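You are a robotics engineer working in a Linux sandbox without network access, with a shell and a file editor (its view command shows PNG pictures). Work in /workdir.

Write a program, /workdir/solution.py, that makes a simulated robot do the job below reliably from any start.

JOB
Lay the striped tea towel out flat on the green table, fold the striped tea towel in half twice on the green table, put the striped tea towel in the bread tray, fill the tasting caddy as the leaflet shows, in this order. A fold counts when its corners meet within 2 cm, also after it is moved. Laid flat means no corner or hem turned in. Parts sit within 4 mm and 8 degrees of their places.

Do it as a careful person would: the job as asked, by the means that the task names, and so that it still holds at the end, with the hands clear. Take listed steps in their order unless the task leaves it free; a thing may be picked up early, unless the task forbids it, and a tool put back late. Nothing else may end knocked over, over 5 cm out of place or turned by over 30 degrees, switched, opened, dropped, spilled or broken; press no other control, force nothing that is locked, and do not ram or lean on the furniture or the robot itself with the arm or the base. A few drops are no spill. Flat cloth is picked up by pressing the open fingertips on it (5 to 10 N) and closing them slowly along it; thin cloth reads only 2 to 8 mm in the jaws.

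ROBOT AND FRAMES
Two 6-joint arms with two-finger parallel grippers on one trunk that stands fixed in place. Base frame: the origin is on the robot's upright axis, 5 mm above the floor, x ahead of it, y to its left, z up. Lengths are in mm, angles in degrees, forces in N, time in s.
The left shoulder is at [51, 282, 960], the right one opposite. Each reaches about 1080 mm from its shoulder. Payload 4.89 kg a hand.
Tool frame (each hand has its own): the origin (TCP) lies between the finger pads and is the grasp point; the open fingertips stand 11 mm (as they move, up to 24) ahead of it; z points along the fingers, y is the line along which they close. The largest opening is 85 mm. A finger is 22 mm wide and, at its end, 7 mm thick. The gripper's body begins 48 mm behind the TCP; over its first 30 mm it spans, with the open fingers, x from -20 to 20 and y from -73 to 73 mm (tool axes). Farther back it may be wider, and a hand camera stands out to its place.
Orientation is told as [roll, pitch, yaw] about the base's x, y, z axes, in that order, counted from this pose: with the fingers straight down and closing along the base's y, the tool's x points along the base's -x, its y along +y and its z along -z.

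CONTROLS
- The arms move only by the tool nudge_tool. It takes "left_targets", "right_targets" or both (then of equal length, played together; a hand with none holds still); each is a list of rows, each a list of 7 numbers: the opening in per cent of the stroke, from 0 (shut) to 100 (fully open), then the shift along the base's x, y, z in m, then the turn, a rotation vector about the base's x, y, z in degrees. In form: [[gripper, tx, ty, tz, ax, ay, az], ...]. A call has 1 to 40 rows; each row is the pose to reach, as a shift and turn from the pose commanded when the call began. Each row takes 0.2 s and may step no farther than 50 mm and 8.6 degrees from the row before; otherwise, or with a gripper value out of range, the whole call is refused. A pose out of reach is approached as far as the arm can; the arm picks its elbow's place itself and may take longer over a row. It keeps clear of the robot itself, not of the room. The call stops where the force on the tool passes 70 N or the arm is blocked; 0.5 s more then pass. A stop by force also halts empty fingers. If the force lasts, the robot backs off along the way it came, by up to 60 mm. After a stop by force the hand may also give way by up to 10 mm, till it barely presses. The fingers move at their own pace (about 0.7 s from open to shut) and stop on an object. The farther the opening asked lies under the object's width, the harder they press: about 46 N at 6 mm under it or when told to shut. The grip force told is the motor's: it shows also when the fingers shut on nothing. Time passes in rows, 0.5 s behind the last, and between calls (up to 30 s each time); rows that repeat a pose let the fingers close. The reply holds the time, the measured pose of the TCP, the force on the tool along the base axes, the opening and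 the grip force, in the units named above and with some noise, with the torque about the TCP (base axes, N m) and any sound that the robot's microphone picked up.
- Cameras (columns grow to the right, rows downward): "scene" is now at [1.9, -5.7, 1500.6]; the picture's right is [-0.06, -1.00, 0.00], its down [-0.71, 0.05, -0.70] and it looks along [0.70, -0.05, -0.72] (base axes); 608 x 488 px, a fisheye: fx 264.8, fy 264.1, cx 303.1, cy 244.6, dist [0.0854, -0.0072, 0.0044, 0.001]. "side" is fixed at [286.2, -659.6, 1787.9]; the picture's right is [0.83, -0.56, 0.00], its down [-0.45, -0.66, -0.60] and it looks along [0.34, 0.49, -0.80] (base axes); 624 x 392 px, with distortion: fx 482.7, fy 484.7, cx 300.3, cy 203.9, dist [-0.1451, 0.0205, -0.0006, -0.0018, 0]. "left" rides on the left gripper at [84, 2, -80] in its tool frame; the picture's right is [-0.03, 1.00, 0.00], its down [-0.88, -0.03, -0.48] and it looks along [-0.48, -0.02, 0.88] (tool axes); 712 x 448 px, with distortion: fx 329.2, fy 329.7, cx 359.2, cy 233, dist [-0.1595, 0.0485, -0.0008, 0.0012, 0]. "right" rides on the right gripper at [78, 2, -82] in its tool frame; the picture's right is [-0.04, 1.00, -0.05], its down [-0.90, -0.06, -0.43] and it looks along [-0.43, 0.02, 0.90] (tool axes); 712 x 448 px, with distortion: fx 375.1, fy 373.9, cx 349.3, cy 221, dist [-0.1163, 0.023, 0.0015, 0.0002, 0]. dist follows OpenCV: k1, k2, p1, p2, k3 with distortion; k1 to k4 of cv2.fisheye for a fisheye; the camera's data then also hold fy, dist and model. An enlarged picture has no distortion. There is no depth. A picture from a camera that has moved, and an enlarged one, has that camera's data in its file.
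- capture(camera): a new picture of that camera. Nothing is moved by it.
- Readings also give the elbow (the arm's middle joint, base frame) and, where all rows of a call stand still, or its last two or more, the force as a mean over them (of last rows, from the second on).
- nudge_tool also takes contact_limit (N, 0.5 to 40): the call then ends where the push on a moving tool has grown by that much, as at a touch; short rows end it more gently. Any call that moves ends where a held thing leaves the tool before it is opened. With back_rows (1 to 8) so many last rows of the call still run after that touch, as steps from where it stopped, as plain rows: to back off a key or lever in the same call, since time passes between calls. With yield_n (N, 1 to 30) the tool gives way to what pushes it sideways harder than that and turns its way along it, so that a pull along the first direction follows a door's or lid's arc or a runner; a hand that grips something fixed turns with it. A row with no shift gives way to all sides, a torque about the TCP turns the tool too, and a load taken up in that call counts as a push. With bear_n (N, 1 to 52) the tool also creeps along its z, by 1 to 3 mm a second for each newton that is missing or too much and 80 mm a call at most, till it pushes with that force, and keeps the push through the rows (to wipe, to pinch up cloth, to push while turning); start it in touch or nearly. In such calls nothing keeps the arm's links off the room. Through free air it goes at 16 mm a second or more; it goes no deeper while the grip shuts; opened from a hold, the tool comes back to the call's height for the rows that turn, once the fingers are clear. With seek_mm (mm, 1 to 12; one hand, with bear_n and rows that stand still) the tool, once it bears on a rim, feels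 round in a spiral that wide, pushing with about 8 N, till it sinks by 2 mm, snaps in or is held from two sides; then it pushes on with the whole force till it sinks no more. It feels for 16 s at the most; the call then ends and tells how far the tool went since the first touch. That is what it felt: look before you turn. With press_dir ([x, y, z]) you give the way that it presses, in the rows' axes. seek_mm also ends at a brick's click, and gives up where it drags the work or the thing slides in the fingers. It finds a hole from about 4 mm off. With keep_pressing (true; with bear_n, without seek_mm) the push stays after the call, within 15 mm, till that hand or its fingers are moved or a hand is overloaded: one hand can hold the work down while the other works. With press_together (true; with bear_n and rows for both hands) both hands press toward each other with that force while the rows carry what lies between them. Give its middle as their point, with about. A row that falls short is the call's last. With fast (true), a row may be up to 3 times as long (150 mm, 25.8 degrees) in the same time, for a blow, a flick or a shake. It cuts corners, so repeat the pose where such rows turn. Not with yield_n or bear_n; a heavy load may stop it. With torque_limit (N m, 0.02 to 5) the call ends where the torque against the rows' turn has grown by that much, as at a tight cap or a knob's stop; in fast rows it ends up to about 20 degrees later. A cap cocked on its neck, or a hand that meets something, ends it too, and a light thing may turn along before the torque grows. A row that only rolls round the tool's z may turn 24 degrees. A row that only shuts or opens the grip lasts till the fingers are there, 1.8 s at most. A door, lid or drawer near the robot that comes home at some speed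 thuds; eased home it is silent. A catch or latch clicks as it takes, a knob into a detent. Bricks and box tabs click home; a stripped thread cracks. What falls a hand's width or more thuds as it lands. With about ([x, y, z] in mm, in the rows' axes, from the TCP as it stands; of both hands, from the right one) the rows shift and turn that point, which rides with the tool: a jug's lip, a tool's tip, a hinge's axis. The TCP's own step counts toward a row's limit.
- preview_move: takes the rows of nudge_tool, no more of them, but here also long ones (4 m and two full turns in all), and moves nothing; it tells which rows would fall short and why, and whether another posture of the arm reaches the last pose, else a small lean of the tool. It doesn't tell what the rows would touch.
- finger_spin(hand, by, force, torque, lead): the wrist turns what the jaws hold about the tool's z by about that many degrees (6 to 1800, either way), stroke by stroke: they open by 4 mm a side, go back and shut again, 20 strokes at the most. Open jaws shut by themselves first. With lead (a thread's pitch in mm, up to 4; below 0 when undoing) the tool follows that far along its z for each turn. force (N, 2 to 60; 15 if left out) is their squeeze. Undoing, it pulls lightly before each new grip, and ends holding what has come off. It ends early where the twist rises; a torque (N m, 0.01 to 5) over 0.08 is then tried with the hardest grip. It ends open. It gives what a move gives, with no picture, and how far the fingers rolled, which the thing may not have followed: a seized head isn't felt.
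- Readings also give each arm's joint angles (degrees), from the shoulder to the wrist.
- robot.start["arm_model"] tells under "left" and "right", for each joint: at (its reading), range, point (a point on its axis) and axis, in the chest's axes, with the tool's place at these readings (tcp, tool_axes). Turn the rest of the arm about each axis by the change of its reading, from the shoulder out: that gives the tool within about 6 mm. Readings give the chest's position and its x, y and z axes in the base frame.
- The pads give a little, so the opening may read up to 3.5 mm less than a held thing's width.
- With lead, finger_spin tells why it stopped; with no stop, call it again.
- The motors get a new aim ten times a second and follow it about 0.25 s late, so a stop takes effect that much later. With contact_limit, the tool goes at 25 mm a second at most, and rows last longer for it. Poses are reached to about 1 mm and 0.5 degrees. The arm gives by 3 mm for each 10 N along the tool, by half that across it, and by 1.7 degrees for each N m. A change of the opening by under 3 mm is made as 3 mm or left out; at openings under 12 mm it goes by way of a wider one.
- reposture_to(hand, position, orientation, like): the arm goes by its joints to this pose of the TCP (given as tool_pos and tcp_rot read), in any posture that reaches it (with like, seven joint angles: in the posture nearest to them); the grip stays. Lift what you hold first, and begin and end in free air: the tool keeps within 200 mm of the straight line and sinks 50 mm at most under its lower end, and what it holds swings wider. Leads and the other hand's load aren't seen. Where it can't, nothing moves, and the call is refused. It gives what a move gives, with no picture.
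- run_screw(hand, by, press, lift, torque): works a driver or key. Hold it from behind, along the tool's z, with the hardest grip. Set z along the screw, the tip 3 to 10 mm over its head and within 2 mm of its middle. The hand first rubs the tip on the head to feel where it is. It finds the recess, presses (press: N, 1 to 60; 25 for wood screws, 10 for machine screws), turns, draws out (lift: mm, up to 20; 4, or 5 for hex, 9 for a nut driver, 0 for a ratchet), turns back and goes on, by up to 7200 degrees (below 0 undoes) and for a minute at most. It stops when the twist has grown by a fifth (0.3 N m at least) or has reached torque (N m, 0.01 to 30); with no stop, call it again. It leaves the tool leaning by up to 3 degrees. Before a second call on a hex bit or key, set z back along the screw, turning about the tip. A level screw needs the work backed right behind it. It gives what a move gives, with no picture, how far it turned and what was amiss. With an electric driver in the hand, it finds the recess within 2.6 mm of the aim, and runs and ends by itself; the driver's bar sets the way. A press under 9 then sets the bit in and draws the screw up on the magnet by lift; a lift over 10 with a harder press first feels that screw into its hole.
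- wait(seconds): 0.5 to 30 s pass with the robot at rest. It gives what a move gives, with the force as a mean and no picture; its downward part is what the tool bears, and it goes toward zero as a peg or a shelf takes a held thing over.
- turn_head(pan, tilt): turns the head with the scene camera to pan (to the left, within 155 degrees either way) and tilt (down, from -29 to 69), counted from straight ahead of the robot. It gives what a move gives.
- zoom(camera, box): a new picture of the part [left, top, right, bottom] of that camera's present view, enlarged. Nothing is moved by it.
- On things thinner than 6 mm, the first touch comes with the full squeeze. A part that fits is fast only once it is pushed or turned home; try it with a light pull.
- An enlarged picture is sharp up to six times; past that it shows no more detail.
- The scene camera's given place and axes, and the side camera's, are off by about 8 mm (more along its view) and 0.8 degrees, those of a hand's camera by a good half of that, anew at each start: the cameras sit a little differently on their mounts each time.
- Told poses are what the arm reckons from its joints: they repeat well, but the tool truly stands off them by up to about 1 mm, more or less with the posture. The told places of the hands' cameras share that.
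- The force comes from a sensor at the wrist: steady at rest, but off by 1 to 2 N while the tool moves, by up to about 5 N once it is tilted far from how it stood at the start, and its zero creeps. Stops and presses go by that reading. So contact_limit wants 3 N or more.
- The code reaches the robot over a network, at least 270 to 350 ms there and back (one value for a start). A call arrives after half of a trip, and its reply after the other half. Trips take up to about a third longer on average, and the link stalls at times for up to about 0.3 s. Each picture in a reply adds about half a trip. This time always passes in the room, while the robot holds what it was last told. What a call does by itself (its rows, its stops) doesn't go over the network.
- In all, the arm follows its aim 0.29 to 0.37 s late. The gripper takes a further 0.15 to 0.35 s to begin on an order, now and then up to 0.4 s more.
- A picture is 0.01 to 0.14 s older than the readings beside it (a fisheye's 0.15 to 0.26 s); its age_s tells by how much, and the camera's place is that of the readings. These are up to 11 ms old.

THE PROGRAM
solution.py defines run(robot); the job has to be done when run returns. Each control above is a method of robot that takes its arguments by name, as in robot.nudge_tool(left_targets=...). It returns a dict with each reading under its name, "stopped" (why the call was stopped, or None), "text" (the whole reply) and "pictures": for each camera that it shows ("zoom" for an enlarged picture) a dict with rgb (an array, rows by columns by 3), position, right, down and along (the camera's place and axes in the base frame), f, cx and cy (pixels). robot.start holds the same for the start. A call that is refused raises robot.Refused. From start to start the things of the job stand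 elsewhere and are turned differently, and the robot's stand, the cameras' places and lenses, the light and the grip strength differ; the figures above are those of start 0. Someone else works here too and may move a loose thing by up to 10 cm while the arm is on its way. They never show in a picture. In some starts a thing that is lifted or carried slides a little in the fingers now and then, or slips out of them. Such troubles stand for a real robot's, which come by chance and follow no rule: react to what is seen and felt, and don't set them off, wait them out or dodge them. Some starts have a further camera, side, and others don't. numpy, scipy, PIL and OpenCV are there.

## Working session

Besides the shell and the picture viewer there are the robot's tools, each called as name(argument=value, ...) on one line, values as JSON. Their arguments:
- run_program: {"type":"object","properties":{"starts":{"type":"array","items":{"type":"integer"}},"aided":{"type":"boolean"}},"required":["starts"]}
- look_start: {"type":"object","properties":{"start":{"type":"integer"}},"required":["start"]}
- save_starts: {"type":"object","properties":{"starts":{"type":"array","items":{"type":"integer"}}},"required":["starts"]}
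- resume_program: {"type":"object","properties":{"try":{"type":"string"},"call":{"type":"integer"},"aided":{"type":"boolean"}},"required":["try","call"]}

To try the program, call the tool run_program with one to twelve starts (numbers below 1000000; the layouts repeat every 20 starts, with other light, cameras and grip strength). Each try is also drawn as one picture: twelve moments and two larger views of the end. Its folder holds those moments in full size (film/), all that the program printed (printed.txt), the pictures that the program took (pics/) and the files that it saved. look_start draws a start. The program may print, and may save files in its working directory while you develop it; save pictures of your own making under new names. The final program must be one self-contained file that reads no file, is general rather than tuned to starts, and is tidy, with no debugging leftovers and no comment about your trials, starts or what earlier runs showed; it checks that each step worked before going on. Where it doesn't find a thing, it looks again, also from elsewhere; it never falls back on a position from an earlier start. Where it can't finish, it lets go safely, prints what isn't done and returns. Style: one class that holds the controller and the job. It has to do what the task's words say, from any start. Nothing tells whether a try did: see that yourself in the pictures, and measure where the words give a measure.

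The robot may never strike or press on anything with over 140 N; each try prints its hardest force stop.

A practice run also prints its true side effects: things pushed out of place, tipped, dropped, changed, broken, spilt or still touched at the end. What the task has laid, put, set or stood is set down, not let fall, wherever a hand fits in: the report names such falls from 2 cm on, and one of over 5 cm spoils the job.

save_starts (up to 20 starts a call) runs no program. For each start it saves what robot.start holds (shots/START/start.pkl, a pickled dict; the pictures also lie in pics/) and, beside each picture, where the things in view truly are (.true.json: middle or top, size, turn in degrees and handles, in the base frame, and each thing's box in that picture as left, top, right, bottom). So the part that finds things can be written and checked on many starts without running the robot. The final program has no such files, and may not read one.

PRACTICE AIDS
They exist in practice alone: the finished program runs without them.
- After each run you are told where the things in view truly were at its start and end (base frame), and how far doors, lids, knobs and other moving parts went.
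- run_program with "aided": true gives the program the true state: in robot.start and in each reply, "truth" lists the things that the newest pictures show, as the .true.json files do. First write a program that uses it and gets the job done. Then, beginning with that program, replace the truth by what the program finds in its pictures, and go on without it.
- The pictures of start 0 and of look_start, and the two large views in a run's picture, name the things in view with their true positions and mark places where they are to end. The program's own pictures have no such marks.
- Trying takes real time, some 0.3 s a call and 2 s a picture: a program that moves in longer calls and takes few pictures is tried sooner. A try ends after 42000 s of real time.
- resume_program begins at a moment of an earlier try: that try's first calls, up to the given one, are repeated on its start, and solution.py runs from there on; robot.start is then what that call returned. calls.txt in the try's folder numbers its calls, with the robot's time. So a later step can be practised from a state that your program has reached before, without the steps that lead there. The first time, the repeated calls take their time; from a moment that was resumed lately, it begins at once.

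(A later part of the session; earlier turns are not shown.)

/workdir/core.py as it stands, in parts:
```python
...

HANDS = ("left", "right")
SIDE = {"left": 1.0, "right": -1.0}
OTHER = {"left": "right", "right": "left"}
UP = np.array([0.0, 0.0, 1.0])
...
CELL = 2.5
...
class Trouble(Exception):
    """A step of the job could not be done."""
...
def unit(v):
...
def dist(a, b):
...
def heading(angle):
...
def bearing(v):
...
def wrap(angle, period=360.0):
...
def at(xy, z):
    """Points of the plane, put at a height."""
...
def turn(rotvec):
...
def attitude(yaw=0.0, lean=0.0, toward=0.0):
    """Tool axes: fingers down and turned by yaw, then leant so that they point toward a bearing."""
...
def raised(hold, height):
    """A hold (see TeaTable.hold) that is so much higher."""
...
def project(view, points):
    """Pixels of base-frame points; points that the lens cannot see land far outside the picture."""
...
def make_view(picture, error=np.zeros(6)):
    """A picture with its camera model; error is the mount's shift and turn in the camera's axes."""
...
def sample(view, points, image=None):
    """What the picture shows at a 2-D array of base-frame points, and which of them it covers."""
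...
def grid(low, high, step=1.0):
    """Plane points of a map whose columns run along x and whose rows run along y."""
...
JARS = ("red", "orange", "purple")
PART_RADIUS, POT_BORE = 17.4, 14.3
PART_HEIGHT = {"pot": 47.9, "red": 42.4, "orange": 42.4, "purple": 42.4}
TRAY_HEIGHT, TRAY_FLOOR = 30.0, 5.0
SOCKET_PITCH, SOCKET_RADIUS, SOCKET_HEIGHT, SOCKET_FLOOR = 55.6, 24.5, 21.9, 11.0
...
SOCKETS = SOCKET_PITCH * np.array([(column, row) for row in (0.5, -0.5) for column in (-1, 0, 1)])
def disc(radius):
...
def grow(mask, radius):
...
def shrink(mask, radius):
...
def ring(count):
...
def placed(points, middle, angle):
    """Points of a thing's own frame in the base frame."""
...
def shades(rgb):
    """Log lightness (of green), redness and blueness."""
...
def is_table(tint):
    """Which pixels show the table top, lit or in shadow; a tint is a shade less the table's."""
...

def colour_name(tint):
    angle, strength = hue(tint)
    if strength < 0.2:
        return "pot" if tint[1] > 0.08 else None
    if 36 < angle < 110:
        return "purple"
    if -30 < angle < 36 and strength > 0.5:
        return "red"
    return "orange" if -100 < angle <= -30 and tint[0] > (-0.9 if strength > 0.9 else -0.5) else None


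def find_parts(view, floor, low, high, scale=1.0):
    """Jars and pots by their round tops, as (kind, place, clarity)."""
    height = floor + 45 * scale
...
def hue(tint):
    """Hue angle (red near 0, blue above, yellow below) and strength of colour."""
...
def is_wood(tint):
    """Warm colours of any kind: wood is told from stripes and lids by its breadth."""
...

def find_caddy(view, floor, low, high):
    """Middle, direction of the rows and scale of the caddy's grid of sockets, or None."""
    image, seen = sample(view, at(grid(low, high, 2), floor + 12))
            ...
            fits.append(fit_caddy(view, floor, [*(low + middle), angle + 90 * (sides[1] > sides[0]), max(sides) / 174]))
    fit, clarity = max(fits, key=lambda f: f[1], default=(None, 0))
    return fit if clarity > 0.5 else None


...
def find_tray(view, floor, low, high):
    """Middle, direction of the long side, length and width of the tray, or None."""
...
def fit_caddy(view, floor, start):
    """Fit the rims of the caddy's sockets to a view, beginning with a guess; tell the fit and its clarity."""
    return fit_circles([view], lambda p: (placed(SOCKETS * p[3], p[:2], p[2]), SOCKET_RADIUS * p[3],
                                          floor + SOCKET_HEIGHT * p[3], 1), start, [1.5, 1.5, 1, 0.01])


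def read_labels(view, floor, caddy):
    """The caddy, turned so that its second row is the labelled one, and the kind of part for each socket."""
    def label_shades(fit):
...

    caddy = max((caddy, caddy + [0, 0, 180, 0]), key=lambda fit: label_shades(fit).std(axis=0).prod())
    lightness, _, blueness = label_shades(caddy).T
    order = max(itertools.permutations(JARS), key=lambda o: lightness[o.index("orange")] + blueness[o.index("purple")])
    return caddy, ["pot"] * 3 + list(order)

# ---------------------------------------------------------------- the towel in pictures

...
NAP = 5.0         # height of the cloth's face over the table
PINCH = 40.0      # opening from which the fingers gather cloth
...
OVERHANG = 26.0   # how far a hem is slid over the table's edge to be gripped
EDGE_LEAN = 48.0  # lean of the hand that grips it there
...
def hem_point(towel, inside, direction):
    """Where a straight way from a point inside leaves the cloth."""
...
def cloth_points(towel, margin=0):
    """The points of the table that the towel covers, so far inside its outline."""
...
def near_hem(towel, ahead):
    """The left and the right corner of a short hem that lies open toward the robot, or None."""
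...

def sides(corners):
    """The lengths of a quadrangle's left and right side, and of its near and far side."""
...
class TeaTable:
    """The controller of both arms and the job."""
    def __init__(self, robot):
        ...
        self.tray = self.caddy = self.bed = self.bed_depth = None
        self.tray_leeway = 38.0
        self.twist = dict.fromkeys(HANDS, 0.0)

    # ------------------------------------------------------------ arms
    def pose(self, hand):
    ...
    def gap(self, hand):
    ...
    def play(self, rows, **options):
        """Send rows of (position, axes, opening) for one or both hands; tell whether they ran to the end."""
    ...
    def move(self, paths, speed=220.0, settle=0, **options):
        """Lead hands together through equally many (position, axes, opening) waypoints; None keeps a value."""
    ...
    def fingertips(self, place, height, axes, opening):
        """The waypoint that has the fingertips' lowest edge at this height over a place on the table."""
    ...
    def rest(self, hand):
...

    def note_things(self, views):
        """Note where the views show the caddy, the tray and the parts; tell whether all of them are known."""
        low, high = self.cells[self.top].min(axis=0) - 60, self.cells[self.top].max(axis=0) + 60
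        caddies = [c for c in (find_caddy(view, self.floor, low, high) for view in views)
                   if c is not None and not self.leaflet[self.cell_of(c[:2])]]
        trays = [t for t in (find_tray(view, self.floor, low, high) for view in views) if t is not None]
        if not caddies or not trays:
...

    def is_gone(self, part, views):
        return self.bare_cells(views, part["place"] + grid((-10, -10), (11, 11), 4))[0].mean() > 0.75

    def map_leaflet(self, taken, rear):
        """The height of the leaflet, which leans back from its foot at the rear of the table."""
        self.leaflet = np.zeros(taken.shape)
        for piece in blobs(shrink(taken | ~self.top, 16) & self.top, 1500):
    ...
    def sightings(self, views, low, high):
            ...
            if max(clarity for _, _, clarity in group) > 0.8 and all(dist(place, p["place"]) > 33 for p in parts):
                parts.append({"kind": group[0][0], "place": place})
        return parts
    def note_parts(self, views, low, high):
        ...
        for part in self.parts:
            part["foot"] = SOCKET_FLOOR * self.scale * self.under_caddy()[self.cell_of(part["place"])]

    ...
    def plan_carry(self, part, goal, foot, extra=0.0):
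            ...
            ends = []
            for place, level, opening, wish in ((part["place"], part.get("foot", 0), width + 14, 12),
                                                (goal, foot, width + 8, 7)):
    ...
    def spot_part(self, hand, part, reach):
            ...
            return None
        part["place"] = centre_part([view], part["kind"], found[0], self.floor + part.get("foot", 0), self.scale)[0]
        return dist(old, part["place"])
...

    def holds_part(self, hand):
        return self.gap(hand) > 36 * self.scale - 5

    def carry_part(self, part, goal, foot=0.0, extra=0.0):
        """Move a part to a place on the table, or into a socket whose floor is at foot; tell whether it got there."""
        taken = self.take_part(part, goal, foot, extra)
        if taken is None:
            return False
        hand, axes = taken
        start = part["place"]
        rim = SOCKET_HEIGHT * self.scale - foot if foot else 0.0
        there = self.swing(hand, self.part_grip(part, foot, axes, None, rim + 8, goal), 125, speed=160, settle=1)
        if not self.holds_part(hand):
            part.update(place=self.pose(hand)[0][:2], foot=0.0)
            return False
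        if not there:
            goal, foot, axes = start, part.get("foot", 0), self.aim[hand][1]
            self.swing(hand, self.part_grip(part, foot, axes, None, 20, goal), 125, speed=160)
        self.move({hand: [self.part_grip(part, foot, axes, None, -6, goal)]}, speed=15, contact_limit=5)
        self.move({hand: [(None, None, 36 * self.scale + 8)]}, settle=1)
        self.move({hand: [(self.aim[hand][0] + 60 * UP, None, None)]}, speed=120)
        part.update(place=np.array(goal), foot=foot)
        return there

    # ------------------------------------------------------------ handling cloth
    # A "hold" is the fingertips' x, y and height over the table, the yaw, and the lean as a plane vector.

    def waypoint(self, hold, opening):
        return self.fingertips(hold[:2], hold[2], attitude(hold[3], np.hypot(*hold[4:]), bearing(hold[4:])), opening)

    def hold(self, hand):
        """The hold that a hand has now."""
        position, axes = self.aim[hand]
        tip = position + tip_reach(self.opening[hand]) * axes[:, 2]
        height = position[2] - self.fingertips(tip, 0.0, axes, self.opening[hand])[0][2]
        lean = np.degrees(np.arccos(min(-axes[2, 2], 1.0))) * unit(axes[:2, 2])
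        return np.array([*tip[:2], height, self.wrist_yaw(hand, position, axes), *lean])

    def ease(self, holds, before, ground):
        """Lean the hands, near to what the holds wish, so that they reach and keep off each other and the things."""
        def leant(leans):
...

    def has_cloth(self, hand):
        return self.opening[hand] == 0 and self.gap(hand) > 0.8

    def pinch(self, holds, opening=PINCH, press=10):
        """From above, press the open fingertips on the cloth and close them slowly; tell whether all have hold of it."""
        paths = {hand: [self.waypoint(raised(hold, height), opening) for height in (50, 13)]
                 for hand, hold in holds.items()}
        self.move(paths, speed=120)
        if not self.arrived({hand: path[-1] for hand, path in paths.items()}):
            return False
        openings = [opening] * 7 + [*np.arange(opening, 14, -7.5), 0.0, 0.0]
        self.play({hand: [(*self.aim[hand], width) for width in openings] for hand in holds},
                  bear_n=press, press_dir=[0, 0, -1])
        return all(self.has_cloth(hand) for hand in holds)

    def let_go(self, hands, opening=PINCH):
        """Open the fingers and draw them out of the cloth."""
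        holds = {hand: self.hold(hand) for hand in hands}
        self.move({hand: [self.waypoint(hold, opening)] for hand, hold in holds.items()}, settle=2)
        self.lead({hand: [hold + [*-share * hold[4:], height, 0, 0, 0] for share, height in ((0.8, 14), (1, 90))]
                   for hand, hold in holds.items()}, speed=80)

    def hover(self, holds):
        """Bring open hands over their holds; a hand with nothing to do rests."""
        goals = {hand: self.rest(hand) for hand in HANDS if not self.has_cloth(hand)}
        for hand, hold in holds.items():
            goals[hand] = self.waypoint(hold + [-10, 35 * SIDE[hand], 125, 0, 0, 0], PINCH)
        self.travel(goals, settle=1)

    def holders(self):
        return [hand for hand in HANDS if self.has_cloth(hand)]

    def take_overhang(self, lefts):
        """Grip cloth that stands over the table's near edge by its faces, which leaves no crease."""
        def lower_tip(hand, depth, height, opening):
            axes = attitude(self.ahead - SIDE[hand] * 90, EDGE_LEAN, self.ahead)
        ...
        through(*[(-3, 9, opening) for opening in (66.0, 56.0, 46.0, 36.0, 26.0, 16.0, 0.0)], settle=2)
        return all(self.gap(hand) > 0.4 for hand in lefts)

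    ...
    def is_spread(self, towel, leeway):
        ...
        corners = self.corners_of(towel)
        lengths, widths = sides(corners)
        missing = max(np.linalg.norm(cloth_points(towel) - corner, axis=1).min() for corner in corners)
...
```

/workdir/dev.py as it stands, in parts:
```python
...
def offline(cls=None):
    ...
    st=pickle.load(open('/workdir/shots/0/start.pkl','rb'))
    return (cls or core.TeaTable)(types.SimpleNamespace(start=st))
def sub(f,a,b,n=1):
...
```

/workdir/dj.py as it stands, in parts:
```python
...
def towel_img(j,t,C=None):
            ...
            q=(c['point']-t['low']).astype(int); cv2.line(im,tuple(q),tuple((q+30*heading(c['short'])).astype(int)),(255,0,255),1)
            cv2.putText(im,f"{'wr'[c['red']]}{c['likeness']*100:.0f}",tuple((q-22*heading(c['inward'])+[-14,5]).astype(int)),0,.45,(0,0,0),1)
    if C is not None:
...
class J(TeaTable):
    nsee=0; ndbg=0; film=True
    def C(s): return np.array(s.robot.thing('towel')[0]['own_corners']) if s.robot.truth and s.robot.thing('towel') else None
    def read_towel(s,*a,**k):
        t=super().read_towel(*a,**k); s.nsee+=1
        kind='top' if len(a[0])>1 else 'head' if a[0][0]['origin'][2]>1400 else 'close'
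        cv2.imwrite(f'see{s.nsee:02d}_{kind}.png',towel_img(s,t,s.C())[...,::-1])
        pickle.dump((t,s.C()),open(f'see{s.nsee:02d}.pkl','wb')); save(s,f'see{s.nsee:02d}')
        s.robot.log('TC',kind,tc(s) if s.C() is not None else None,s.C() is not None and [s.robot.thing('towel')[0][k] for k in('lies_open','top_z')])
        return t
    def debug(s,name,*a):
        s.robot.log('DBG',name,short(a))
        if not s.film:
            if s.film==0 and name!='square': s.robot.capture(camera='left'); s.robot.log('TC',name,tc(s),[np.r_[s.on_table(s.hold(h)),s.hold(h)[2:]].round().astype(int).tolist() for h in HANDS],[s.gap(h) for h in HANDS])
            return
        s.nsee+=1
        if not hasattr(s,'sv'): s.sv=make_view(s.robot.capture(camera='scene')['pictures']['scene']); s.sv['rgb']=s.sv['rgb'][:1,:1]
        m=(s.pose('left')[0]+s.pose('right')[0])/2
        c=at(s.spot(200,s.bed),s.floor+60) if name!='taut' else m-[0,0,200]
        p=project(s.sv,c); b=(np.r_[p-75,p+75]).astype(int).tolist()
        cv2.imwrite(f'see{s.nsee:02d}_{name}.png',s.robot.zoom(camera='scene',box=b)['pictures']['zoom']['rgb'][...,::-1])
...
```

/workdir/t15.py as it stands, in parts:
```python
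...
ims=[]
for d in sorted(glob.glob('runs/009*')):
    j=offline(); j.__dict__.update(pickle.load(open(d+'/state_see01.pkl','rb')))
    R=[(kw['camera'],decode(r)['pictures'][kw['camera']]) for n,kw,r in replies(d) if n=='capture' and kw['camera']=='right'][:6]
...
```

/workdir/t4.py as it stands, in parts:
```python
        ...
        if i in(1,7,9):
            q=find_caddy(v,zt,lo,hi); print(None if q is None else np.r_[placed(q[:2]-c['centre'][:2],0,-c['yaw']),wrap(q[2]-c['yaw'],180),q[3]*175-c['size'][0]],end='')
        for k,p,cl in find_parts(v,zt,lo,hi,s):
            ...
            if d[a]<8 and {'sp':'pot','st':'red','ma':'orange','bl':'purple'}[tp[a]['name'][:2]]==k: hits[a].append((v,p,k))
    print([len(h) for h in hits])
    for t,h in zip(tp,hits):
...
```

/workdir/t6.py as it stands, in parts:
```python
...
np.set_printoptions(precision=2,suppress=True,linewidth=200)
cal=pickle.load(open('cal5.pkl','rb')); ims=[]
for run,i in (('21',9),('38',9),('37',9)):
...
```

```bash
cd /workdir && cat > src/s_fold.py <<'E'

    # ------------------------------------------------------------ folding

    def halve(self, towel, corners, layers):
        """Lift the towel by its middle line, so that the halves hang together, and draw them onto the table."""
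        crease = unit(corners[0] + corners[3] - corners[1] - corners[2])
        holds = self.plan_pinch([(hem_point(towel, corners.mean(axis=0), way) - 22 * way, bearing(-way))
                                 for way in (crease, -crease)], strict=3)
        if not holds:
            return
        self.hover(holds)
        if self.bare_cells([self.look("left")], cloth_points(towel, 8)[None, ::20], NAP)[0].mean() > 0.05:
            return
        lacking = holds
        for attempt in range(3):
            self.pinch(lacking, PINCH + 10 * (layers - 1) + 5 * attempt)
            self.debug("pinched", [self.gap(hand) for hand in HANDS])
            lacking = {hand: holds[hand] for hand in holds if not self.has_cloth(hand) or self.gap(hand) < 1.8 * layers - 0.9}
            if not lacking:
                break
        left, right = holds["left"][:2], holds["right"][:2]
        middle, spin = (left + right) / 2, wrap(self.ahead + 90 - bearing(left - right))
        hang, before, back = dist(corners[0], corners[3]) / 2, self.spot(-45, self.bed), -heading(self.ahead)
        up = [(middle + share * (before - middle), hang + 50, share * spin, 0 * back) for share in np.linspace(0, 1, 5)]
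        down = [(self.spot(depth, self.bed), height, spin, lean * back)
                for depth, height, lean in ((40, 45, 16), (hang, 22, 40), (hang + 30, 4, 40))]
        if (len(self.holders()) == 2 and self.carry_line(holds, up[0], speed=80, settle=1) and self.debug("up") is None
                and self.carry_line(holds, *up[1:], (before, 70, spin, 0 * back), speed=110, settle=2)
                and self.carry_line(holds, *down, speed=90, settle=1)):
            self.let_go(HANDS, 22.0)
        self.put_down()

    def fold(self, towel, layers):
        """Halve the towel's longer side; tell how it lies then and by how much its outline is too large for that."""
        for _ in range(3):
            corners, area = np.roll(self.corners_of(towel), layers - 1, axis=0), towel["mask"].sum()
            self.halve(towel, corners, layers)
            towel = self.see_towel(130.0)
            if towel["mask"].sum() < 0.85 * area:
                break
        excess = side_lengths(self.corners_of(towel)) - side_lengths(corners).mean(axis=1, keepdims=True) * [[0.5], [1]]
        self.debug("folded", excess.ravel(), side_lengths(corners).ravel())
        return towel, max(2 * abs(excess[0]).max(), abs(excess[1, 0]))

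    # ------------------------------------------------------------ into the tray

    def take_packet(self, towel):
        """Turn the folded towel's open short side to the robot, slide it over the edge and grip all its layers."""
        corners = self.corners_of(towel)
        long = bearing(corners[3] + corners[0] - corners[2] - corners[1])
        self.slide(corners.mean(axis=0), long, self.spot(125, self.bed), wrap(self.ahead - long))
        for _ in range(3):
            corners = self.corners_of(self.haul_in(self.see_towel(130.0)))
            middle, long = corners.mean(axis=0), bearing(corners[3] + corners[2] - corners[0] - corners[1])
            length = side_lengths(corners)[0].mean()
            self.slide(middle, long, self.spot(length / 2 - OVERHANG - 2, self.bed), wrap(self.ahead - long))
            if self.take_overhang({"left": self.bed}):
                return length
            self.let_go(["left"])
        raise Trouble("the folded towel could not be gripped")

    def put_in_tray(self, towel):
        """Let the folded towel hang beyond the tray and draw it in over the far rim; tell whether it lies inside."""
        length = self.take_packet(towel)
        self.debug("taken")
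        holds, hang, ahead = {"left": self.hold("left")}, length - 22, heading(self.ahead)
        start = holds["left"][:2]
        self.carry_line(holds, (start + 60 * ahead, 100, 0, EDGE_LEAN * ahead),
                        (start + 100 * ahead, hang + 60, 0, 25 * ahead), speed=80, settle=1)
        for last in (False, True):
            middle, angle, room, _ = self.tray
            spin = wrap(angle - self.ahead, 180)
            way = heading(self.ahead + spin)
            rim = middle + (room / 2 - 5) * way
            self.carry_line(holds, (rim + 45 * way, hang + 60, spin, 25 * way), speed=100, settle=2)
            if last or not self.things_moved([self.look("left")]):
                break
            self.travel({"right": self.vantage("right", self.spot(200, self.bed + 90), self.ahead + 90, 400, 8, 32)})
            self.tray = find_tray(self.look("right"), self.floor, middle - 330, middle + 330) or self.tray
            self.travel({"right": self.rest("right")})
        self.carry_line(holds, (rim + 45 * way, hang + 4, spin, 25 * way), speed=100, settle=1)
        self.debug("hang")
        end = min(room - 46, (room + length) / 2 - 15)
        self.carry_line(holds, *[(rim - inside * way, height, spin, EDGE_LEAN * way) for inside, height in
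                                 ((0.25 * hang, 0.8 * hang), (0.7 * hang, 0.35 * hang + 10), (end, 22))], speed=70, settle=1)
        self.let_go(["left"], 18.0)
        return self.lies_in_tray(towel["mask"].sum())

    def lies_in_tray(self, area):
        """Whether white cloth of about this area shows inside the tray's rim, and none on it."""
        middle = self.tray[0]
        self.swing("left", self.vantage("left", middle, self.outward("left", middle), 400, 12, 12), settle=1)
        view = self.look("left")
        image, seen = sample(view, at(self.cells, self.floor + TRAY_HEIGHT))
        tint = shades(image) - view["table"]
        white = seen & ~is_wood(tint) & ~is_table(tint)
        tray = self.covers(*self.tray)
        inside, outside = (CELL ** 2 * white[part].sum() for part in (tray, grow(tray, 20 / CELL) & ~tray & self.top))
        self.debug("tray", inside / area, outside / area)
        return inside > 0.45 * area and outside < 0.1 * area

    # ------------------------------------------------------------ the caddy

    def see_caddy(self):
        """Look down on the caddy, note where it and the parts stand, and tell the view."""
        for yaw, height in ((0, 310), (40, 340), (-40, 360), (70, 380)):
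            middle = self.caddy[:2]
            self.swing("right", self.vantage("right", middle, self.outward("right", middle) + yaw, height, 10), settle=2)
            view = self.look("right")
            fit, clarity = fit_caddy(view, self.floor, self.caddy)
            self.debug("caddy", fit - self.caddy, clarity)
            if clarity < 0.45 or dist(fit[:2], middle) > 3:
                fit = find_caddy(view, self.floor, middle - 230, middle + 230)
            if fit is not None:
                self.caddy = fit
                self.note_parts([view], middle - 260, middle + 260)
                for part in self.parts:
                    if part["foot"]:
                        part["place"] = centre_part(view, part, self.floor, self.scale)
                return view
        raise Trouble("the caddy was not found")

    def fill_caddy(self):
        """Stand the pots in the row away from the labels, then each jar by the label of its colour."""
        view = self.see_caddy()
        (*_, facing, _), kinds = read_labels(view, self.floor, self.caddy)
        for _ in range(18):
            sockets = placed(SOCKETS * self.caddy[3], self.caddy[:2], facing + wrap(self.caddy[2] - facing, 180))
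            loose, empty = self.parts, []
            for kind, socket in zip(kinds, sockets):
                others = [part for part in loose if part["kind"] != kind or dist(part["place"], socket) > 3.5]
                if len(others) == len(loose):
                    empty.append((kind, socket))
                loose = others
            self.debug("fill", kinds, [min(dist(p["place"], s) for s in sockets) for p in self.parts])
            if not empty:
                return
            kind, socket = empty[0]
            part = min((p for p in loose if p["kind"] == kind), key=lambda p: dist(p["place"], socket), default=None)
            if part is None or not self.carry_part(part, socket, SOCKET_FLOOR * self.scale):
                self.see_things()
            self.see_caddy()
        raise Trouble("not all the parts sit in the caddy")

    # ------------------------------------------------------------ the job

    def stow_towel(self):
        """Lay the towel flat, fold it twice and put it in the tray, beginning again where a step fails."""
        for tolerance in (26, 30, 36):
            self.done = 0
            towel = self.lay_flat()
            self.done = 1
            for layers in (1, 2):
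                towel, error = self.fold(towel, layers)
                if error > tolerance:
                    break
            else:
                self.done = 2
                if self.put_in_tray(towel):
                    self.done = 3
                    return
        raise Trouble("the towel does not come to lie as it should")

    def withdraw(self):
        """Set down what is held and take both hands clear."""
        self.put_down()
        for hand in HANDS:
            if self.holds_part(hand):
                self.move({hand: [(self.aim[hand][0] - 150 * UP, None, None)]}, speed=25, contact_limit=5)
                self.release_part(hand)
        self.travel({hand: self.rest(hand) for hand in HANDS})

    def work(self):
        """Do the whole job, or say what is left of it."""
        try:
            self.survey()
            self.make_room()
            self.stow_towel()
            self.fill_caddy()
        except (Trouble, self.robot.Refused) as trouble:
            print(f"Stopped, since {trouble}. Not done: {'; '.join(STEPS[self.done:])}.")
        finally:
            self.withdraw()


def run(robot):
    TeaTable(robot).work()
E
cat > e.py <<'E'
from dev import *
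sub('d_','def sides(','def side_lengths(')
sub('r_','= sides(corners)','= side_lengths(corners)')
sub('a_','''HANDS = ("left", "right")
''','''STEPS = ("lay the towel flat", "fold it twice", "put it in the bread tray", "fill the tasting caddy")
HANDS = ("left", "right")
''')
sub('m_','''        self.tray_leeway = 38.0
''','''        self.tray_leeway = 38.0
        self.done = 0
''')
sub('n_','''{"kind": group[0][0], "place": place}''','''{"kind": group[0][0], "place": place, "foot": 0.0}''')
redef('c_','''
def centre_part(view, part, floor, scale):
    """The exact place of a part, from the rim of its top."""
    radius, sign = (POT_BORE, -1) if part["kind"] == "pot" else (PART_RADIUS, 0)
    height = floor + part["foot"] + PART_HEIGHT[part["kind"]] * scale
    return fit_circles(view, lambda p: (p[None], radius * scale, height, sign), part["place"], [1.0, 1.0])[0]

def fit_circles(view, circles, start, steps):
    """Fit parameters so that circles follow edges; circles(p) gives middles, radius, height and the edge's sign."""
    image = cv2.GaussianBlur(np.log(view["rgb"].astype(np.float32) + 20), (0, 0), 1.0)
    spokes = ring(48)

    def weakness(p, width):
        middles, radius, height, sign = circles(p)
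        (inner, seen), (outer, also) = (sample(view, at(middles[:, None] + (radius + d) * spokes, height), image)
                                        for d in (-width, width))
        step = sign * (inner - outer).mean(axis=-1) if sign else abs(inner - outer).max(axis=-1)
        return -np.mean(np.arcsinh(step / 0.15) * seen * also)

    best = np.array(start, float)
    for width in (2.5, 1.2, 0.6):
        simplex = np.vstack([best, best + np.diag(steps) * width])
        best = optimize.minimize(weakness, best, (width,), "Nelder-Mead",
                                 options={"initial_simplex": simplex, "xatol": 0.02, "fatol": 1e-3}).x
    return best, -weakness(best, 1.2)
''')
sub('c_','''fit_circles([view], lambda p: (placed(SOCKETS * p[3], p[:2], p[2]), SOCKET_RADIUS * p[3],
                                          floor''','''fit_circles(view, lambda p: (placed(SOCKETS * p[3], p[:2], p[2]), SOCKET_RADIUS * p[3],
                                        floor''')
sub('p_','centre_part([view], part["kind"], found[0], self.floor + part.get("foot", 0), self.scale)[0]','centre_part(view, {**part, "place": found[0]}, self.floor, self.scale)')
sub('p_','part.get("foot", 0)','part["foot"]',0)
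undef('p_','carry_part')
redef('p_','''
    def holds_part(self, hand):
        return self.gap(hand) > 36 * self.scale - 5 > self.opening[hand]

    def release_part(self, hand):
        self.move({hand: [(None, None, 36 * self.scale + 8)]}, settle=1)
        self.move({hand: [(self.aim[hand][0] + 60 * UP, None, None)]}, speed=120)

    def set_down(self, hand, part, place, foot, axes, heights):
        """Carry a held part to a place, over what stands on the way, and lower it; tell whether it stands there."""
        way = np.linspace(self.aim[hand][0][:2], place, 40)
        lift = np.clip(heights[self.cell_of(way)].max() + 14, 42, 85) - foot
        over, near, seat, deep = (self.part_grip(part, foot, axes, None, up, place) for up in (lift, foot + 8, 0, -14))
        if not self.swing(hand, over, over[0][2] - self.floor, speed=140, settle=1) or not self.holds_part(hand):
            return False
        if foot and self.bare_cells([self.look(hand)], self.cells)[0][shrink(self.under_caddy(), 3)].mean() > 0.06:
            return False
        self.move({hand: [near]}, speed=60)
        self.move({hand: [deep]}, speed=15, contact_limit=5)
        self.debug("touch", self.pose(hand)[0][2] - seat[0][2])
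        if foot and self.pose(hand)[0][2] > seat[0][2] + 6:
            self.move({hand: [(None, None, None)]}, settle=2, bear_n=8, seek_mm=5, press_dir=[0, 0, -1])
        return self.holds_part(hand) and abs(self.pose(hand)[0][2] - seat[0][2]) < (6 if foot else 12)

    def carry_part(self, part, goal, foot=0.0, extra=0.0):
        """Move a part to a place on the table, or into a socket whose floor is at foot; tell whether it got there."""
        taken = self.take_part(part, goal, foot, extra)
        if taken is None:
            return False
        hand, axes = taken
        home = part["place"], part["foot"], self.aim[hand][1]
        heights = cv2.dilate(np.maximum(self.relief([p for p in self.parts if p is not part]), extra), disc(48 / CELL))
        there = self.set_down(hand, part, goal, foot, axes, heights)
        if there:
            part.update(place=np.array(goal), foot=foot)
        elif self.holds_part(hand) and not self.set_down(hand, part, *home, heights):
            self.move({hand: [(self.aim[hand][0] - 90 * UP, None, None)]}, speed=20, contact_limit=5)
        self.release_part(hand)
        return there
''')
redef('q_','''
    def has_cloth(self, hand):
        return self.opening[hand] == 0 and self.gap(hand) > 0.45

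    def carry_line(self, holds, *stages, **options):
        """Lead hands as one through stages of (middle, height, turn from the holds, lean); tell whether all hold on."""
        middle = np.mean([hold[:2] for hold in holds.values()], axis=0)
        self.lead({hand: [np.array([*placed(hold[:2] - middle, place, spin), height, hold[3] + spin, *lean])
                          for place, height, spin, lean in stages] for hand, hold in holds.items()}, **options)
        return len(self.holders()) == len(holds)

    def rub(self, strokes):
        """Press both hands' shut fingers on the cloth and draw it along their (start, end) strokes."""
        holds = {hand: np.array([*start, 13, self.hold(hand)[3], 0, 0]) for hand, (start, _) in strokes.items()}
        self.move({hand: [(None, None, 0.0)] for hand in HANDS})
        if self.lead({hand: [raised(hold, 50), hold] for hand, hold in holds.items()}, speed=180):
            count = np.clip(max(dist(*stroke) for stroke in strokes.values()) / 8, 5, 32)
            self.play({hand: [(self.aim[hand][0] + at(share * (end - start), 0), self.aim[hand][1], 0.0)
                              for share in [0] * 5 + [*np.linspace(0, 1, int(count)), 1]]
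                       for hand, (start, end) in strokes.items()}, bear_n=10, press_dir=[0, 0, -1])
        self.move({hand: [(self.aim[hand][0] + 40 * UP, None, None), (self.aim[hand][0] + 60 * UP, None, 14.0)]
                   for hand in HANDS}, speed=120)

    def slide(self, middle, direction, goal, spin):
        """Press the left hand's open fingertips, in a line along a direction, on the towel and slide and turn it."""
        outward = self.outward("left", middle)
        yaw = wrap(direction + 90 + spin / 2 - outward, 180) + outward - spin / 2
        if self.swing("left", self.fingertips(middle, 22, attitude(yaw), 85.0)):
            position, axes = self.aim["left"]
            count = np.clip(2 + max(abs(spin) / 6, dist(middle, goal) / 10), 3, 32)
            self.play({"left": [(position + at(share * (goal - middle), 0), turn(share * spin * UP) @ axes, 85.0)
                                for share in [0] * 7 + [*np.linspace(0, 1, int(count)), 1]]},
                      bear_n=8, press_dir=[0, 0, -1])
        self.move({"left": [(self.aim["left"][0] + 60 * UP, None, None)]}, speed=120)
''')
sub('q_','return all(self.gap(hand) > 0.4 for hand in lefts)','return all(self.has_cloth(hand) for hand in lefts)')
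E
python3 e.py; python3 -m pyflakes core.py 2>&1 | head; grep -h " g0\.[0-9]" runs/0[0-3]*/log.txt | grep -o " g0\.[0-9]" | sort | uniq -c
cat > t16.py <<'E'
from dj import *
np.set_printoptions(precision=1,suppress=True,linewidth=200)
for d in sorted(glob.glob('runs/009*')):
    j=offline(); j.__dict__.update(pickle.load(open(d+'/state_see01.pkl','rb')))
    for p in j.parts: p['foot']=0
    V=[];st=dict(j.state);T={}
    for n,kw,r in replies(d):
        st.update(r)
        for t in r.get('truth') or []: T[t['name']+str(t.get('centre'))]=t
        if n=='capture' and kw['camera']!='scene' and len(V)<14:
            j.state=dict(st); V.append(j.tinted(j.unmasked(kw['camera'],decode(r)['pictures'][kw['camera']])))
        if len(V)==14: break
    c=[t for t in T.values() if 'caddy' in t['name']][0]; tr=[t for t in T.values() if 'tray' in t['name'] and 'centre' in t][0]
    low, high = j.cells[j.top].min(axis=0) - 60, j.cells[j.top].max(axis=0) + 60
    print(d,'moved',j.things_moved(V[12:]),[int(j.things_moved([v])) for v in V])
    t0=time.time()
    print(' caddy',[(i,round(dist(q[:2],j.caddy[:2]),1),''.join(k[0] for k in read_labels(v,j.floor,q)[1][3:]),round(wrap(read_labels(v,j.floor,q)[0][2]))) for i,v in enumerate(V) for q in [find_caddy(v,j.floor,low,high)] if q is not None])
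    print(' tray',[(i,round(dist(q[0],tr['centre'][:2])),round(wrap(q[1]-tr['yaw']-90,180))) for i,v in enumerate(V) for q in [find_tray(v,j.floor,low,high)] if q is not None])
    print(' fp',[(i,p['kind'],j.on_table(p['place']).round()) for i,v in enumerate(V) for p in j.sightings([v],low,high) if min(dist(p['place'],q['place']) for q in j.parts if q['kind']==p['kind'])>8],round(time.time()-t0))
    t=j.read_towel(V[12:]); print(' ',len(t['tips']),near_hem(t,j.ahead),j.is_spread(t,1.3))
E
python3 t16.py
```

```text
python3.13: No module named pyflakes
    169  g0.0
      1  g0.5
      1  g0.7Traceback (most recent call last):
  File "/workdir/t16.py", line 1, in <module>
    from dj import *
  File "/workdir/dj.py", line 39, in <module>
    trace(TeaTable,'plan_carry','spot_part','carry_part','survey','pinch','take_tip','fetch_corner','trail','spread')
    ~~~~~^^^^^^^^^^^^^^^^^^^^^^^^^^^^^^^^^^^^^^^^^^^^^^^^^^^^^^^^^^^^^^^^^^^^^^^^^^^^^^^^^^^^^^^^^^^^^^^^^^^^^^^^^^^^
  File "/workdir/dev.py", line 95, in trace
    def w(self,*a,_f=getattr(cls,n),_n=n,**k):
                     ~~~~~~~^^^^^^^
AttributeError: type object 'TeaTable' has no attribute 'spread'. Did you mean: 'is_spread'?
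```

```bash
cd /workdir && python3 - <<'E'
s=open('dj.py').read()
s=s.replace("trace(TeaTable,'plan_carry','spot_part','carry_part','survey','pinch','take_tip','fetch_corner','trail','spread')","trace(TeaTable,'spot_part','carry_part','survey','pinch','take_tip','fetch_corner','trail','unfurl','lay_out','take_overhang','shift_tray','see_things','is_spread','put_in_tray','fill_caddy','slide','rub')")
s=s.replace("tuple((q-22*heading(c['inward'])+[-14,5]).astype(int))","tuple((q+22*unit(c['point']-c['spot'])+[-14,5]).astype(int))").replace("""f"{'wr'[c['red']]}{c['likeness']*100:.0f}\"""","""f"{c['likeness']*100:.0f}\"""")
a=s.index("    def debug(s"); b=s.index("trace(TeaTable")
s=s[:a]+'''    def debug(s,name,*a):
        s.robot.log('DBG',name,short(a))
        if name not in s.film: return
        s.nsee+=1
        if not hasattr(s,'sv'): s.sv=make_view(s.robot.capture(camera='scene')['pictures']['scene']); s.sv['rgb']=s.sv['rgb'][:1,:1]
        m=np.mean([s.pose(h)[0] for h in s.holders() or HANDS],0)
        p=project(s.sv,at(m,(m[2]+s.floor)/2)); b=(np.r_[p-75,p+75]).astype(int).tolist()
        cv2.imwrite(f'see{s.nsee:02d}_{name}.png',s.robot.zoom(camera='scene',box=b)['pictures']['zoom']['rgb'][...,::-1])
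        if s.C() is not None: s.robot.log('TC',name,tc(s))
'''+s[b:]
s=s.replace("film=True","film=('taut','over','hang','up','taken')")
s=s.replace("'head' if a[0][0]['origin'][2]>1400","'one' if a[0][0]['origin'][2]>s.floor+330")
s=s.replace("pickle.dump((t,s.C()),open(f'see{s.nsee:02d}.pkl','wb'))","pickle.dump(({'views':t['views']},s.C()),open(f'see{s.nsee:02d}.pkl','wb'))")
s+='''
def whole(robot):
    r=Rec(robot); j=J(r)
    try: j.work()
    finally: r.log('END done',j.done); save(j,'end')
'''
open('dj.py','w').write(s)
E
python3 t16.py; df -h /workdir | tail -1; du -sh runs
```

```text
runs/009_start0 moved False [0, 0, 0, 0, 0, 0, 0, 0, 0, 0, 0, 0, 0, 0]
 caddy [(1, 0.1, 'rop', -93), (2, 1.0, 'rop', -93), (3, 0.9, 'rop', -93), (5, 0.4, 'rop', -93), (7, 1.1, 'rop', -93)]
 tray [(0, 2, 0), (6, 1, 0), (10, 1, 0)]
 fp [(4, 'orange', array([  96., -237.])), (7, 'orange', array([ 224., -377.]))] 12
/dev/vda        252G  4.4G   77G   6% /
2.9G	runsTraceback (most recent call last):
  File "/workdir/t16.py", line 20, in <module>
    t=j.read_towel(V[12:]); print(' ',len(t['tips']),near_hem(t,j.ahead),j.is_spread(t,1.3))
                                                                         ~~~~~~~~~~~^^^^^^^
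  File "/workdir/dev.py", line 96, in w
    t=time.process_time(); r=_f(self,*a,**k); self.robot.log('>>',_n,short(a),'=',short(r),f'cpu {time.process_time()-t:.1f}'); return r
                                              ^^^^^^^^^^^^^^
AttributeError: 'types.SimpleNamespace' object has no attribute 'log'
```

```bash
cd /workdir && sed -i 's/types.SimpleNamespace(start=st)/types.SimpleNamespace(start=st,log=lambda *a:None)/' dev.py && python3 t16.py; cat > t17.py <<'E'
import core
from core import *; from dev import *
np.set_printoptions(precision=2,suppress=True,linewidth=200)
cal=pickle.load(open('cal5.pkl','rb')); S={}
for run in sorted(cal):
    m,zt=cal[run]; R=replies(run); T=list({str(t.get('centre',t.get('top'))):t for r in R for t in r[2].get('truth') or []}.values())
    j=offline(); P=pics(run); ok=j.find_table(make_view(pic(P[1]))); j.floor=zt
    c=[t for t in T if 'caddy' in t['name']][0]; s=c['size'][0]/175
    tp=[({'sp':'pot','st':'red','ma':'orange','bl':'purple'}[t['name'][:2]],np.array(t['centre'][:2]),43) for t in T if 'jar' in t['name']]
    tp+=[('socket',p,11) for p in placed(SOCKETS*s,np.array(c['centre'][:2]),c['yaw'])]
    row={}
    for i,f in enumerate(P[3:]):
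        v=j.tinted(make_view(pic(f),m[HANDS[i%2]]))
        for k,p,z in tp:
            im,seen=sample(v,at(p+grid((-8,-8),(9,9),2),zt+z*s))
            if seen.all() and im.max()>60:
                t=np.median(shades(im)-v['table'],axis=(0,1)); row.setdefault(k,[]).append([t[0],t[0]+t[1],*hue(t)])
    print(run[-2:],*[f"{k} {np.percentile(row[k],p,axis=0)}" for k,p in (('orange',10),('orange',90),('socket',97),('red',10))])
E
python3 t17.py
```

```text
runs/009_start0 moved False [0, 0, 0, 0, 0, 0, 0, 0, 0, 0, 0, 0, 0, 0]
 caddy [(1, 0.1, 'rop', -93), (2, 1.0, 'rop', -93), (3, 0.9, 'rop', -93), (5, 0.4, 'rop', -93), (7, 1.1, 'rop', -93)]
 tray [(0, 2, 0), (6, 1, 0), (10, 1, 0)]
 fp [(4, 'orange', array([  96., -237.])), (7, 'orange', array([ 224., -377.]))] 12
  12 None False
runs/009_start10 moved False [0, 0, 0, 0, 0, 0, 0, 0, 0, 0, 0, 0, 0, 0]
 caddy [(1, 0.1, 'rop', -80), (2, 2.5, 'rop', -81), (3, 0.7, 'rop', -81), (5, 0.4, 'rop', -81), (7, 0.8, 'rop', -80)]
 tray [(0, 2, 0), (6, 1, 0), (10, 1, 0)]
 fp [] 12
  12 None False
runs/009_start12 moved False [0, 0, 0, 0, 0, 0, 0, 0, 0, 0, 0, 0, 0, 0]
 caddy [(1, 0.1, 'rop', -92), (2, 0.1, 'rop', -92), (3, 0.3, 'rop', -92), (5, 0.1, 'rop', -92), (7, 0.0, 'rop', -92)]
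 tray [(6, 1, 1), (10, 1, 0)]
 fp [(2, 'orange', array([ 213., -242.]))] 12
  8 None False
runs/009_start27 moved False [0, 0, 0, 0, 0, 0, 0, 0, 0, 0, 0, 0, 0, 0]
 caddy [(0, 0.4, 'rop', -66), (1, 0.1, 'rop', -66), (3, 0.3, 'rop', -66), (4, 0.6, 'rop', -66), (5, 0.3, 'rop', -66), (7, 0.7, 'rop', -66), (11, 295.1, 'rop', 93)]
 tray [(0, 1, -1), (6, 0, -1), (10, 2, -1)]
 fp [(2, 'orange', array([ 227., -306.])), (2, 'orange', array([ 201., -265.])), (4, 'orange', array([  74., -440.]))] 13
  8 None False
runs/009_start28 moved True [0, 0, 1, 0, 1, 0, 0, 0, 1, 0, 0, 0, 1, 0]
 caddy [(1, 0.0, 'rop', -72), (3, 0.6, 'rop', -72), (4, 0.9, 'rop', -72), (5, 0.2, 'rop', -72), (7, 0.4, 'rop', -72)]
 tray [(6, 1, 0), (8, 1, 0), (10, 1, 0)]
 fp [(2, 'orange', array([ 261., -231.])), (2, 'orange', array([ 207., -241.])), (2, 'orange', array([ 219., -292.])), (7, 'orange', array([ 229., -373.])), (9, 'orange', array([ 234., -380.]))] 14
  11 None False
runs/009_start38 moved False [0, 0, 0, 0, 0, 0, 0, 0, 0, 0, 0, 0, 0, 0]
 caddy [(1, 0.4, 'por', -59), (2, 1.5, 'rop', -59), (3, 0.8, 'por', -59), (5, 0.8, 'por', -60), (7, 0.1, 'rop', -59), (9, 0.0, 'rpo', -59), (13, 0.4, 'por', -59)]
 tray [(0, 2, 0), (10, 1, 0)]
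 fp [(1, 'red', array([ 187., -299.])), (5, 'red', array([ 179., -299.])), (5, 'red', array([ 206., -348.]))] 12
  9 None False
21 orange [ -0.17   0.57 -71.18   1.18] orange [ -0.11   0.61 -65.36   1.71] socket [ -0.95  -0.3  -11.5    0.62] red [-1.38  0.38  0.93  0.68]
24 orange [ -0.15   0.5  -76.25   1.67] orange [ -0.07   0.61 -74.98   1.88] socket [ -0.43   0.05 -33.02   0.83] red [-1.31  0.28 -8.21  0.87]
25 orange [ -0.14   0.52 -75.83   1.21] orange [ -0.05   0.56 -69.9    1.88] socket [ -0.59  -0.02 -29.83   0.68] red [ -1.51  -0.77 -91.83   0.07]
26 orange [ -0.17   0.66 -62.43   1.07] orange [ -0.08   0.73 -55.52   1.33] socket [ -0.48  -0.01 -41.04   0.67] red [-1.41  0.47 18.18  0.92]
27 orange [ -0.06   0.53 -72.63   1.13] orange [  0.03   0.65 -69.64   1.3 ] socket [ -0.51  -0.04 -52.     0.93] red [ -0.88   0.35 -11.43   0.51]
28 orange [ -0.1    0.57 -79.78   1.88] orange [ -0.04   0.67 -75.82   2.79] socket [ -0.47   0.03 -40.37   0.85] red [ -1.56   0.36 -14.36   0.74]
29 orange [ -0.08   0.49 -76.29   1.16] orange [  0.06   0.66 -72.35   1.64] socket [-0.61 -0.13 49.56  0.55] red [ -1.32   0.27 -13.52   0.81]
31 orange [ -0.18   0.56 -53.53   0.45] orange [ -0.05   0.59 -30.01   0.9 ] socket [ -0.67  -0.2  -42.12   0.58] red [-1.63  0.26 19.67  0.73]
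34 orange [ -0.92  -0.35 -96.49   0.32] orange [  0.04   0.68 -56.38   1.33] socket [ -0.33   0.05 -46.1    0.91] red [-1.69  0.26 15.17  1.46]
35 orange [ -0.25   0.44 -65.06   0.77] orange [ -0.06   0.63 -49.52   1.09] socket [ -0.54  -0.02 -19.6    0.64] red [-1.29  0.16  9.3   1.21]
37 orange [ -0.2    0.43 -51.47   0.34] orange [ -0.02   0.49 -28.6    0.7 ] socket [ -0.72  -0.17 -21.4    0.67] red [-1.41 -0.02 17.28  1.21]
38 orange [ -0.12   0.48 -69.59   0.88] orange [ -0.06   0.53 -65.51   1.1 ] socket [ -0.69  -0.12 -17.16   0.53] red [-1.46  0.15 -8.47  0.99]
```

```bash
cd /workdir && cat > e.py <<'E'
from dev import *
redef('c_','''
def colour_name(tint):
    """The kind of part whose top has this tint; the caddy's wood is darker in red than the lids."""
    angle, strength = hue(tint)
    glow = tint[0] + tint[1]
    if strength < 0.2:
        return "pot" if tint[1] > 0.08 else None
    if 36 < angle < 110:
        return "purple"
    if -30 < angle < 36 and (strength > 1.1 or strength > 0.5 and glow > 0.05):
        return "red"
    return "orange" if -100 < angle <= -30 and glow > 0.27 else None
''')
sub('c_','''    lightness, _, blueness = label_shades(caddy).T
    order = max(itertools.permutations(JARS), key=lambda o: lightness[o.index("orange")] + blueness[o.index("purple")])''','''    light, red, blue = label_shades(caddy).T
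    order = max(itertools.permutations(JARS), key=lambda o: light[o.index("orange")] + (blue - red)[o.index("purple")])''')
sub('c_','''def find_caddy(view, floor, low, high):
    """Middle, direction of the rows and scale of the caddy's grid of sockets, or None."""''','''def find_caddies(view, floor, low, high):
    """Middle, direction of the rows and scale of whatever looks like the caddy's sockets, the clearest first."""''')
sub('c_','''    fit, clarity = max(fits, key=lambda f: f[1], default=(None, 0))
    return fit if clarity > 0.5 else None''','''    return [fit for fit, clarity in sorted(fits, key=lambda f: -f[1]) if clarity > 0.45]''')
sub('n_','''        caddies = [c for c in (find_caddy(view, self.floor, low, high) for view in views)
                   if c is not None and not self.leaflet[self.cell_of(c[:2])]]
''','''        caddies = self.caddies(views, low, high)
''')
sub('n_','''    def note_things(''','''    def caddies(self, views, low, high):
        """Where some views show the caddy, leaving out its pictures on the leaflet."""
        return [fit for view in views for fit in find_caddies(view, self.floor, low, high)
                if self.top[self.cell_of(fit[:2])] and not self.leaflet[self.cell_of(fit[:2])]]

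    def note_things(''')
sub('s_','fit = find_caddy(view, self.floor, middle - 230, middle + 230)','fit = next(iter(self.caddies([view], middle - 230, middle + 230)), None)')
redef('n_','''
    def is_gone(self, part, views):
        """Whether the views show the table where a part's foot and its top should be."""
        return all(self.bare_cells(views, part["place"] + radius * self.scale * ring(24)[None], height)[0].mean() > 0.8
                   for radius, height in ((9, 0.0), (15.5, PART_HEIGHT[part["kind"]] * self.scale)))
''')
E
python3 e.py; sed -i 's/for q in \[find_caddy(v,j.floor,low,high)\] if q is not None/for q in j.caddies([v],low,high)/' t16.py; python3 t16.py | cut -c1-200; sed -i 's/find_caddy(v,zt,lo,hi)/(find_caddies(v,zt,lo,hi)+[None])[0]/; s/print(\[len(h) for h in hits\])/print([len(h) for h in hits]); continue/; $d' t4.py; python3 t4.py | cut -c1-200
```

```text
runs/009_start0 moved False [0, 0, 0, 0, 0, 0, 0, 0, 0, 0, 0, 0, 0, 0]
 caddy [(1, 0.1, 'rop', -93), (2, 1.0, 'rop', -93), (3, 0.9, 'rop', -93), (5, 0.4, 'rop', -93), (7, 1.1, 'rop', -93)]
 tray [(0, 2, 0), (6, 1, 0), (10, 1, 0)]
 fp [(1, 'orange', array([ 132., -308.])), (3, 'orange', array([ 133., -309.])), (5, 'orange', array([ 131., -308.])), (13, 'orange', array([ 132., -308.]))] 12
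  12 None False
runs/009_start10 moved False [0, 0, 0, 0, 0, 0, 0, 0, 0, 0, 0, 0, 0, 0]
 caddy [(1, 0.1, 'rop', -80), (2, 2.5, 'rop', -81), (3, 0.7, 'rop', -81), (5, 0.4, 'rop', -81), (7, 0.8, 'rop', -80)]
 tray [(0, 2, 0), (6, 1, 0), (10, 1, 0)]
 fp [] 13
  12 None False
runs/009_start12 moved False [0, 0, 0, 0, 0, 0, 0, 0, 0, 0, 0, 0, 0, 0]
 caddy [(1, 0.1, 'rop', -92), (2, 0.1, 'rop', -92), (3, 0.3, 'rop', -92), (5, 0.1, 'rop', -92), (7, 0.0, 'rop', -92)]
 tray [(6, 1, 1), (10, 1, 0)]
 fp [] 12
  8 None False
runs/009_start27 moved False [0, 0, 0, 0, 0, 0, 0, 0, 0, 0, 0, 0, 0, 0]
 caddy [(0, 0.4, 'rop', -66), (1, 0.1, 'rop', -66), (3, 0.3, 'rop', -66), (4, 0.6, 'rop', -66), (5, 0.3, 'rop', -66), (7, 0.7, 'rop', -66)]
 tray [(0, 1, -1), (6, 0, -1), (10, 2, -1)]
 fp [(4, 'orange', array([  74., -440.]))] 13
  8 None False
runs/009_start28 moved False [0, 0, 0, 0, 0, 0, 0, 0, 0, 0, 0, 0, 0, 0]
 caddy [(1, 0.0, 'rop', -72), (3, 0.6, 'rop', -72), (4, 0.9, 'rop', -72), (5, 0.2, 'rop', -72), (7, 0.4, 'rop', -72)]
 tray [(6, 1, 0), (8, 1, 0), (10, 1, 0)]
 fp [] 13
  11 None False
runs/009_start38 moved False [0, 0, 0, 0, 0, 0, 0, 0, 0, 0, 0, 0, 0, 0]
 caddy [(1, 0.4, 'rop', -59), (2, 1.5, 'rop', -59), (3, 0.8, 'rop', -59), (5, 0.8, 'rop', -60), (7, 0.1, 'rop', -59), (9, 0.0, 'rpo', -59), (13, 0.4, 'rop', -59)]
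 tray [(0, 2, 0), (10, 1, 0)]
 fp [] 12
  9 None False
21 True [-20.5 -14.1] -0.4 885 | [-0.2  2.2  0.2 -0.5][-0.5  2.9  0.2 -0.6][-0.3  2.7  0.2 -0.7][5, 4, 4, 5, 4, 4]
24 True [-39.3  14.2] -0.7 876 | [0.6 1.8 0.1 0.1][ 0.3  2.2 -0.   0.5][ 0.1  2.2 -0.   0.5][4, 8, 5, 3, 6, 4]
25 True [-51.1   6.6] 0.2 863 | [-0.5  1.9 -0.1  0.3]None[-0.7  1.9 -0.   0.3][1, 3, 2, 7, 3, 6]
26 True [-24.7  -5.9] 0.5 879 | [-0.1  1.5  0.2  0.2][-0.2  1.4  0.1  0.3][-0.3  1.7  0.1  0. ][3, 6, 5, 4, 7, 3]
27 True [-25.1  34.6] -0.4 901 | [-1.2  0.9  0.3 -0.7]None[-0.8  1.5  0.3 -0.7][4, 4, 8, 9, 6, 8]
28 True [-33.1 -14.4] 0.3 869 | [ 0.   2.6 -0.1 -0.1][ 0.1  2.3 -0.1 -0.1][ 0.1  2.7 -0.1 -0.2][6, 7, 7, 6, 4, 5]
29 True [-31.   -3.5] 0.0 875 | [1.9 3.1 0.  0.4][ 1.8  2.9 -0.   0.4][ 1.7  3.1 -0.   0.5][5, 2, 5, 6, 6, 5]
31 True [-22.4 -28.3] 0.3 877 | [-0.   1.9  0.3  0.3][-0.1  2.   0.3 -0. ][-0.3  2.1  0.2  0.1][5, 7, 4, 5, 3, 5]
34 True [-29.3  14.2] -0.8 890 | [1.7 2.6 0.1 0.3][1.4 2.5 0.  0.2][1.1 2.6 0.  0.1][6, 5, 6, 5, 4, 7]
35 True [-14.6   7.3] 0.4 894 | [ 0.1  0.7 -0.3 -1. ][ 0.1  0.8 -0.3 -1. ][-0.2  1.2 -0.3 -1.1][5, 4, 8, 7, 3, 4]
37 True [-30.4  11.1] -0.8 883 | [ 0.2  3.1  0.1 -0.2][ 0.2  3.5  0.  -0.3][ 0.3  3.4  0.1 -0.5][5, 4, 3, 6, 3, 7]
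38 True [-37.9   1. ] -0.5 891 | [-0.3  1.4 -0.4 -0.5][-0.5  1.6 -0.4 -0.5][-0.3  1.7 -0.4 -0.5][8, 5, 5, 7, 4, 2]
```

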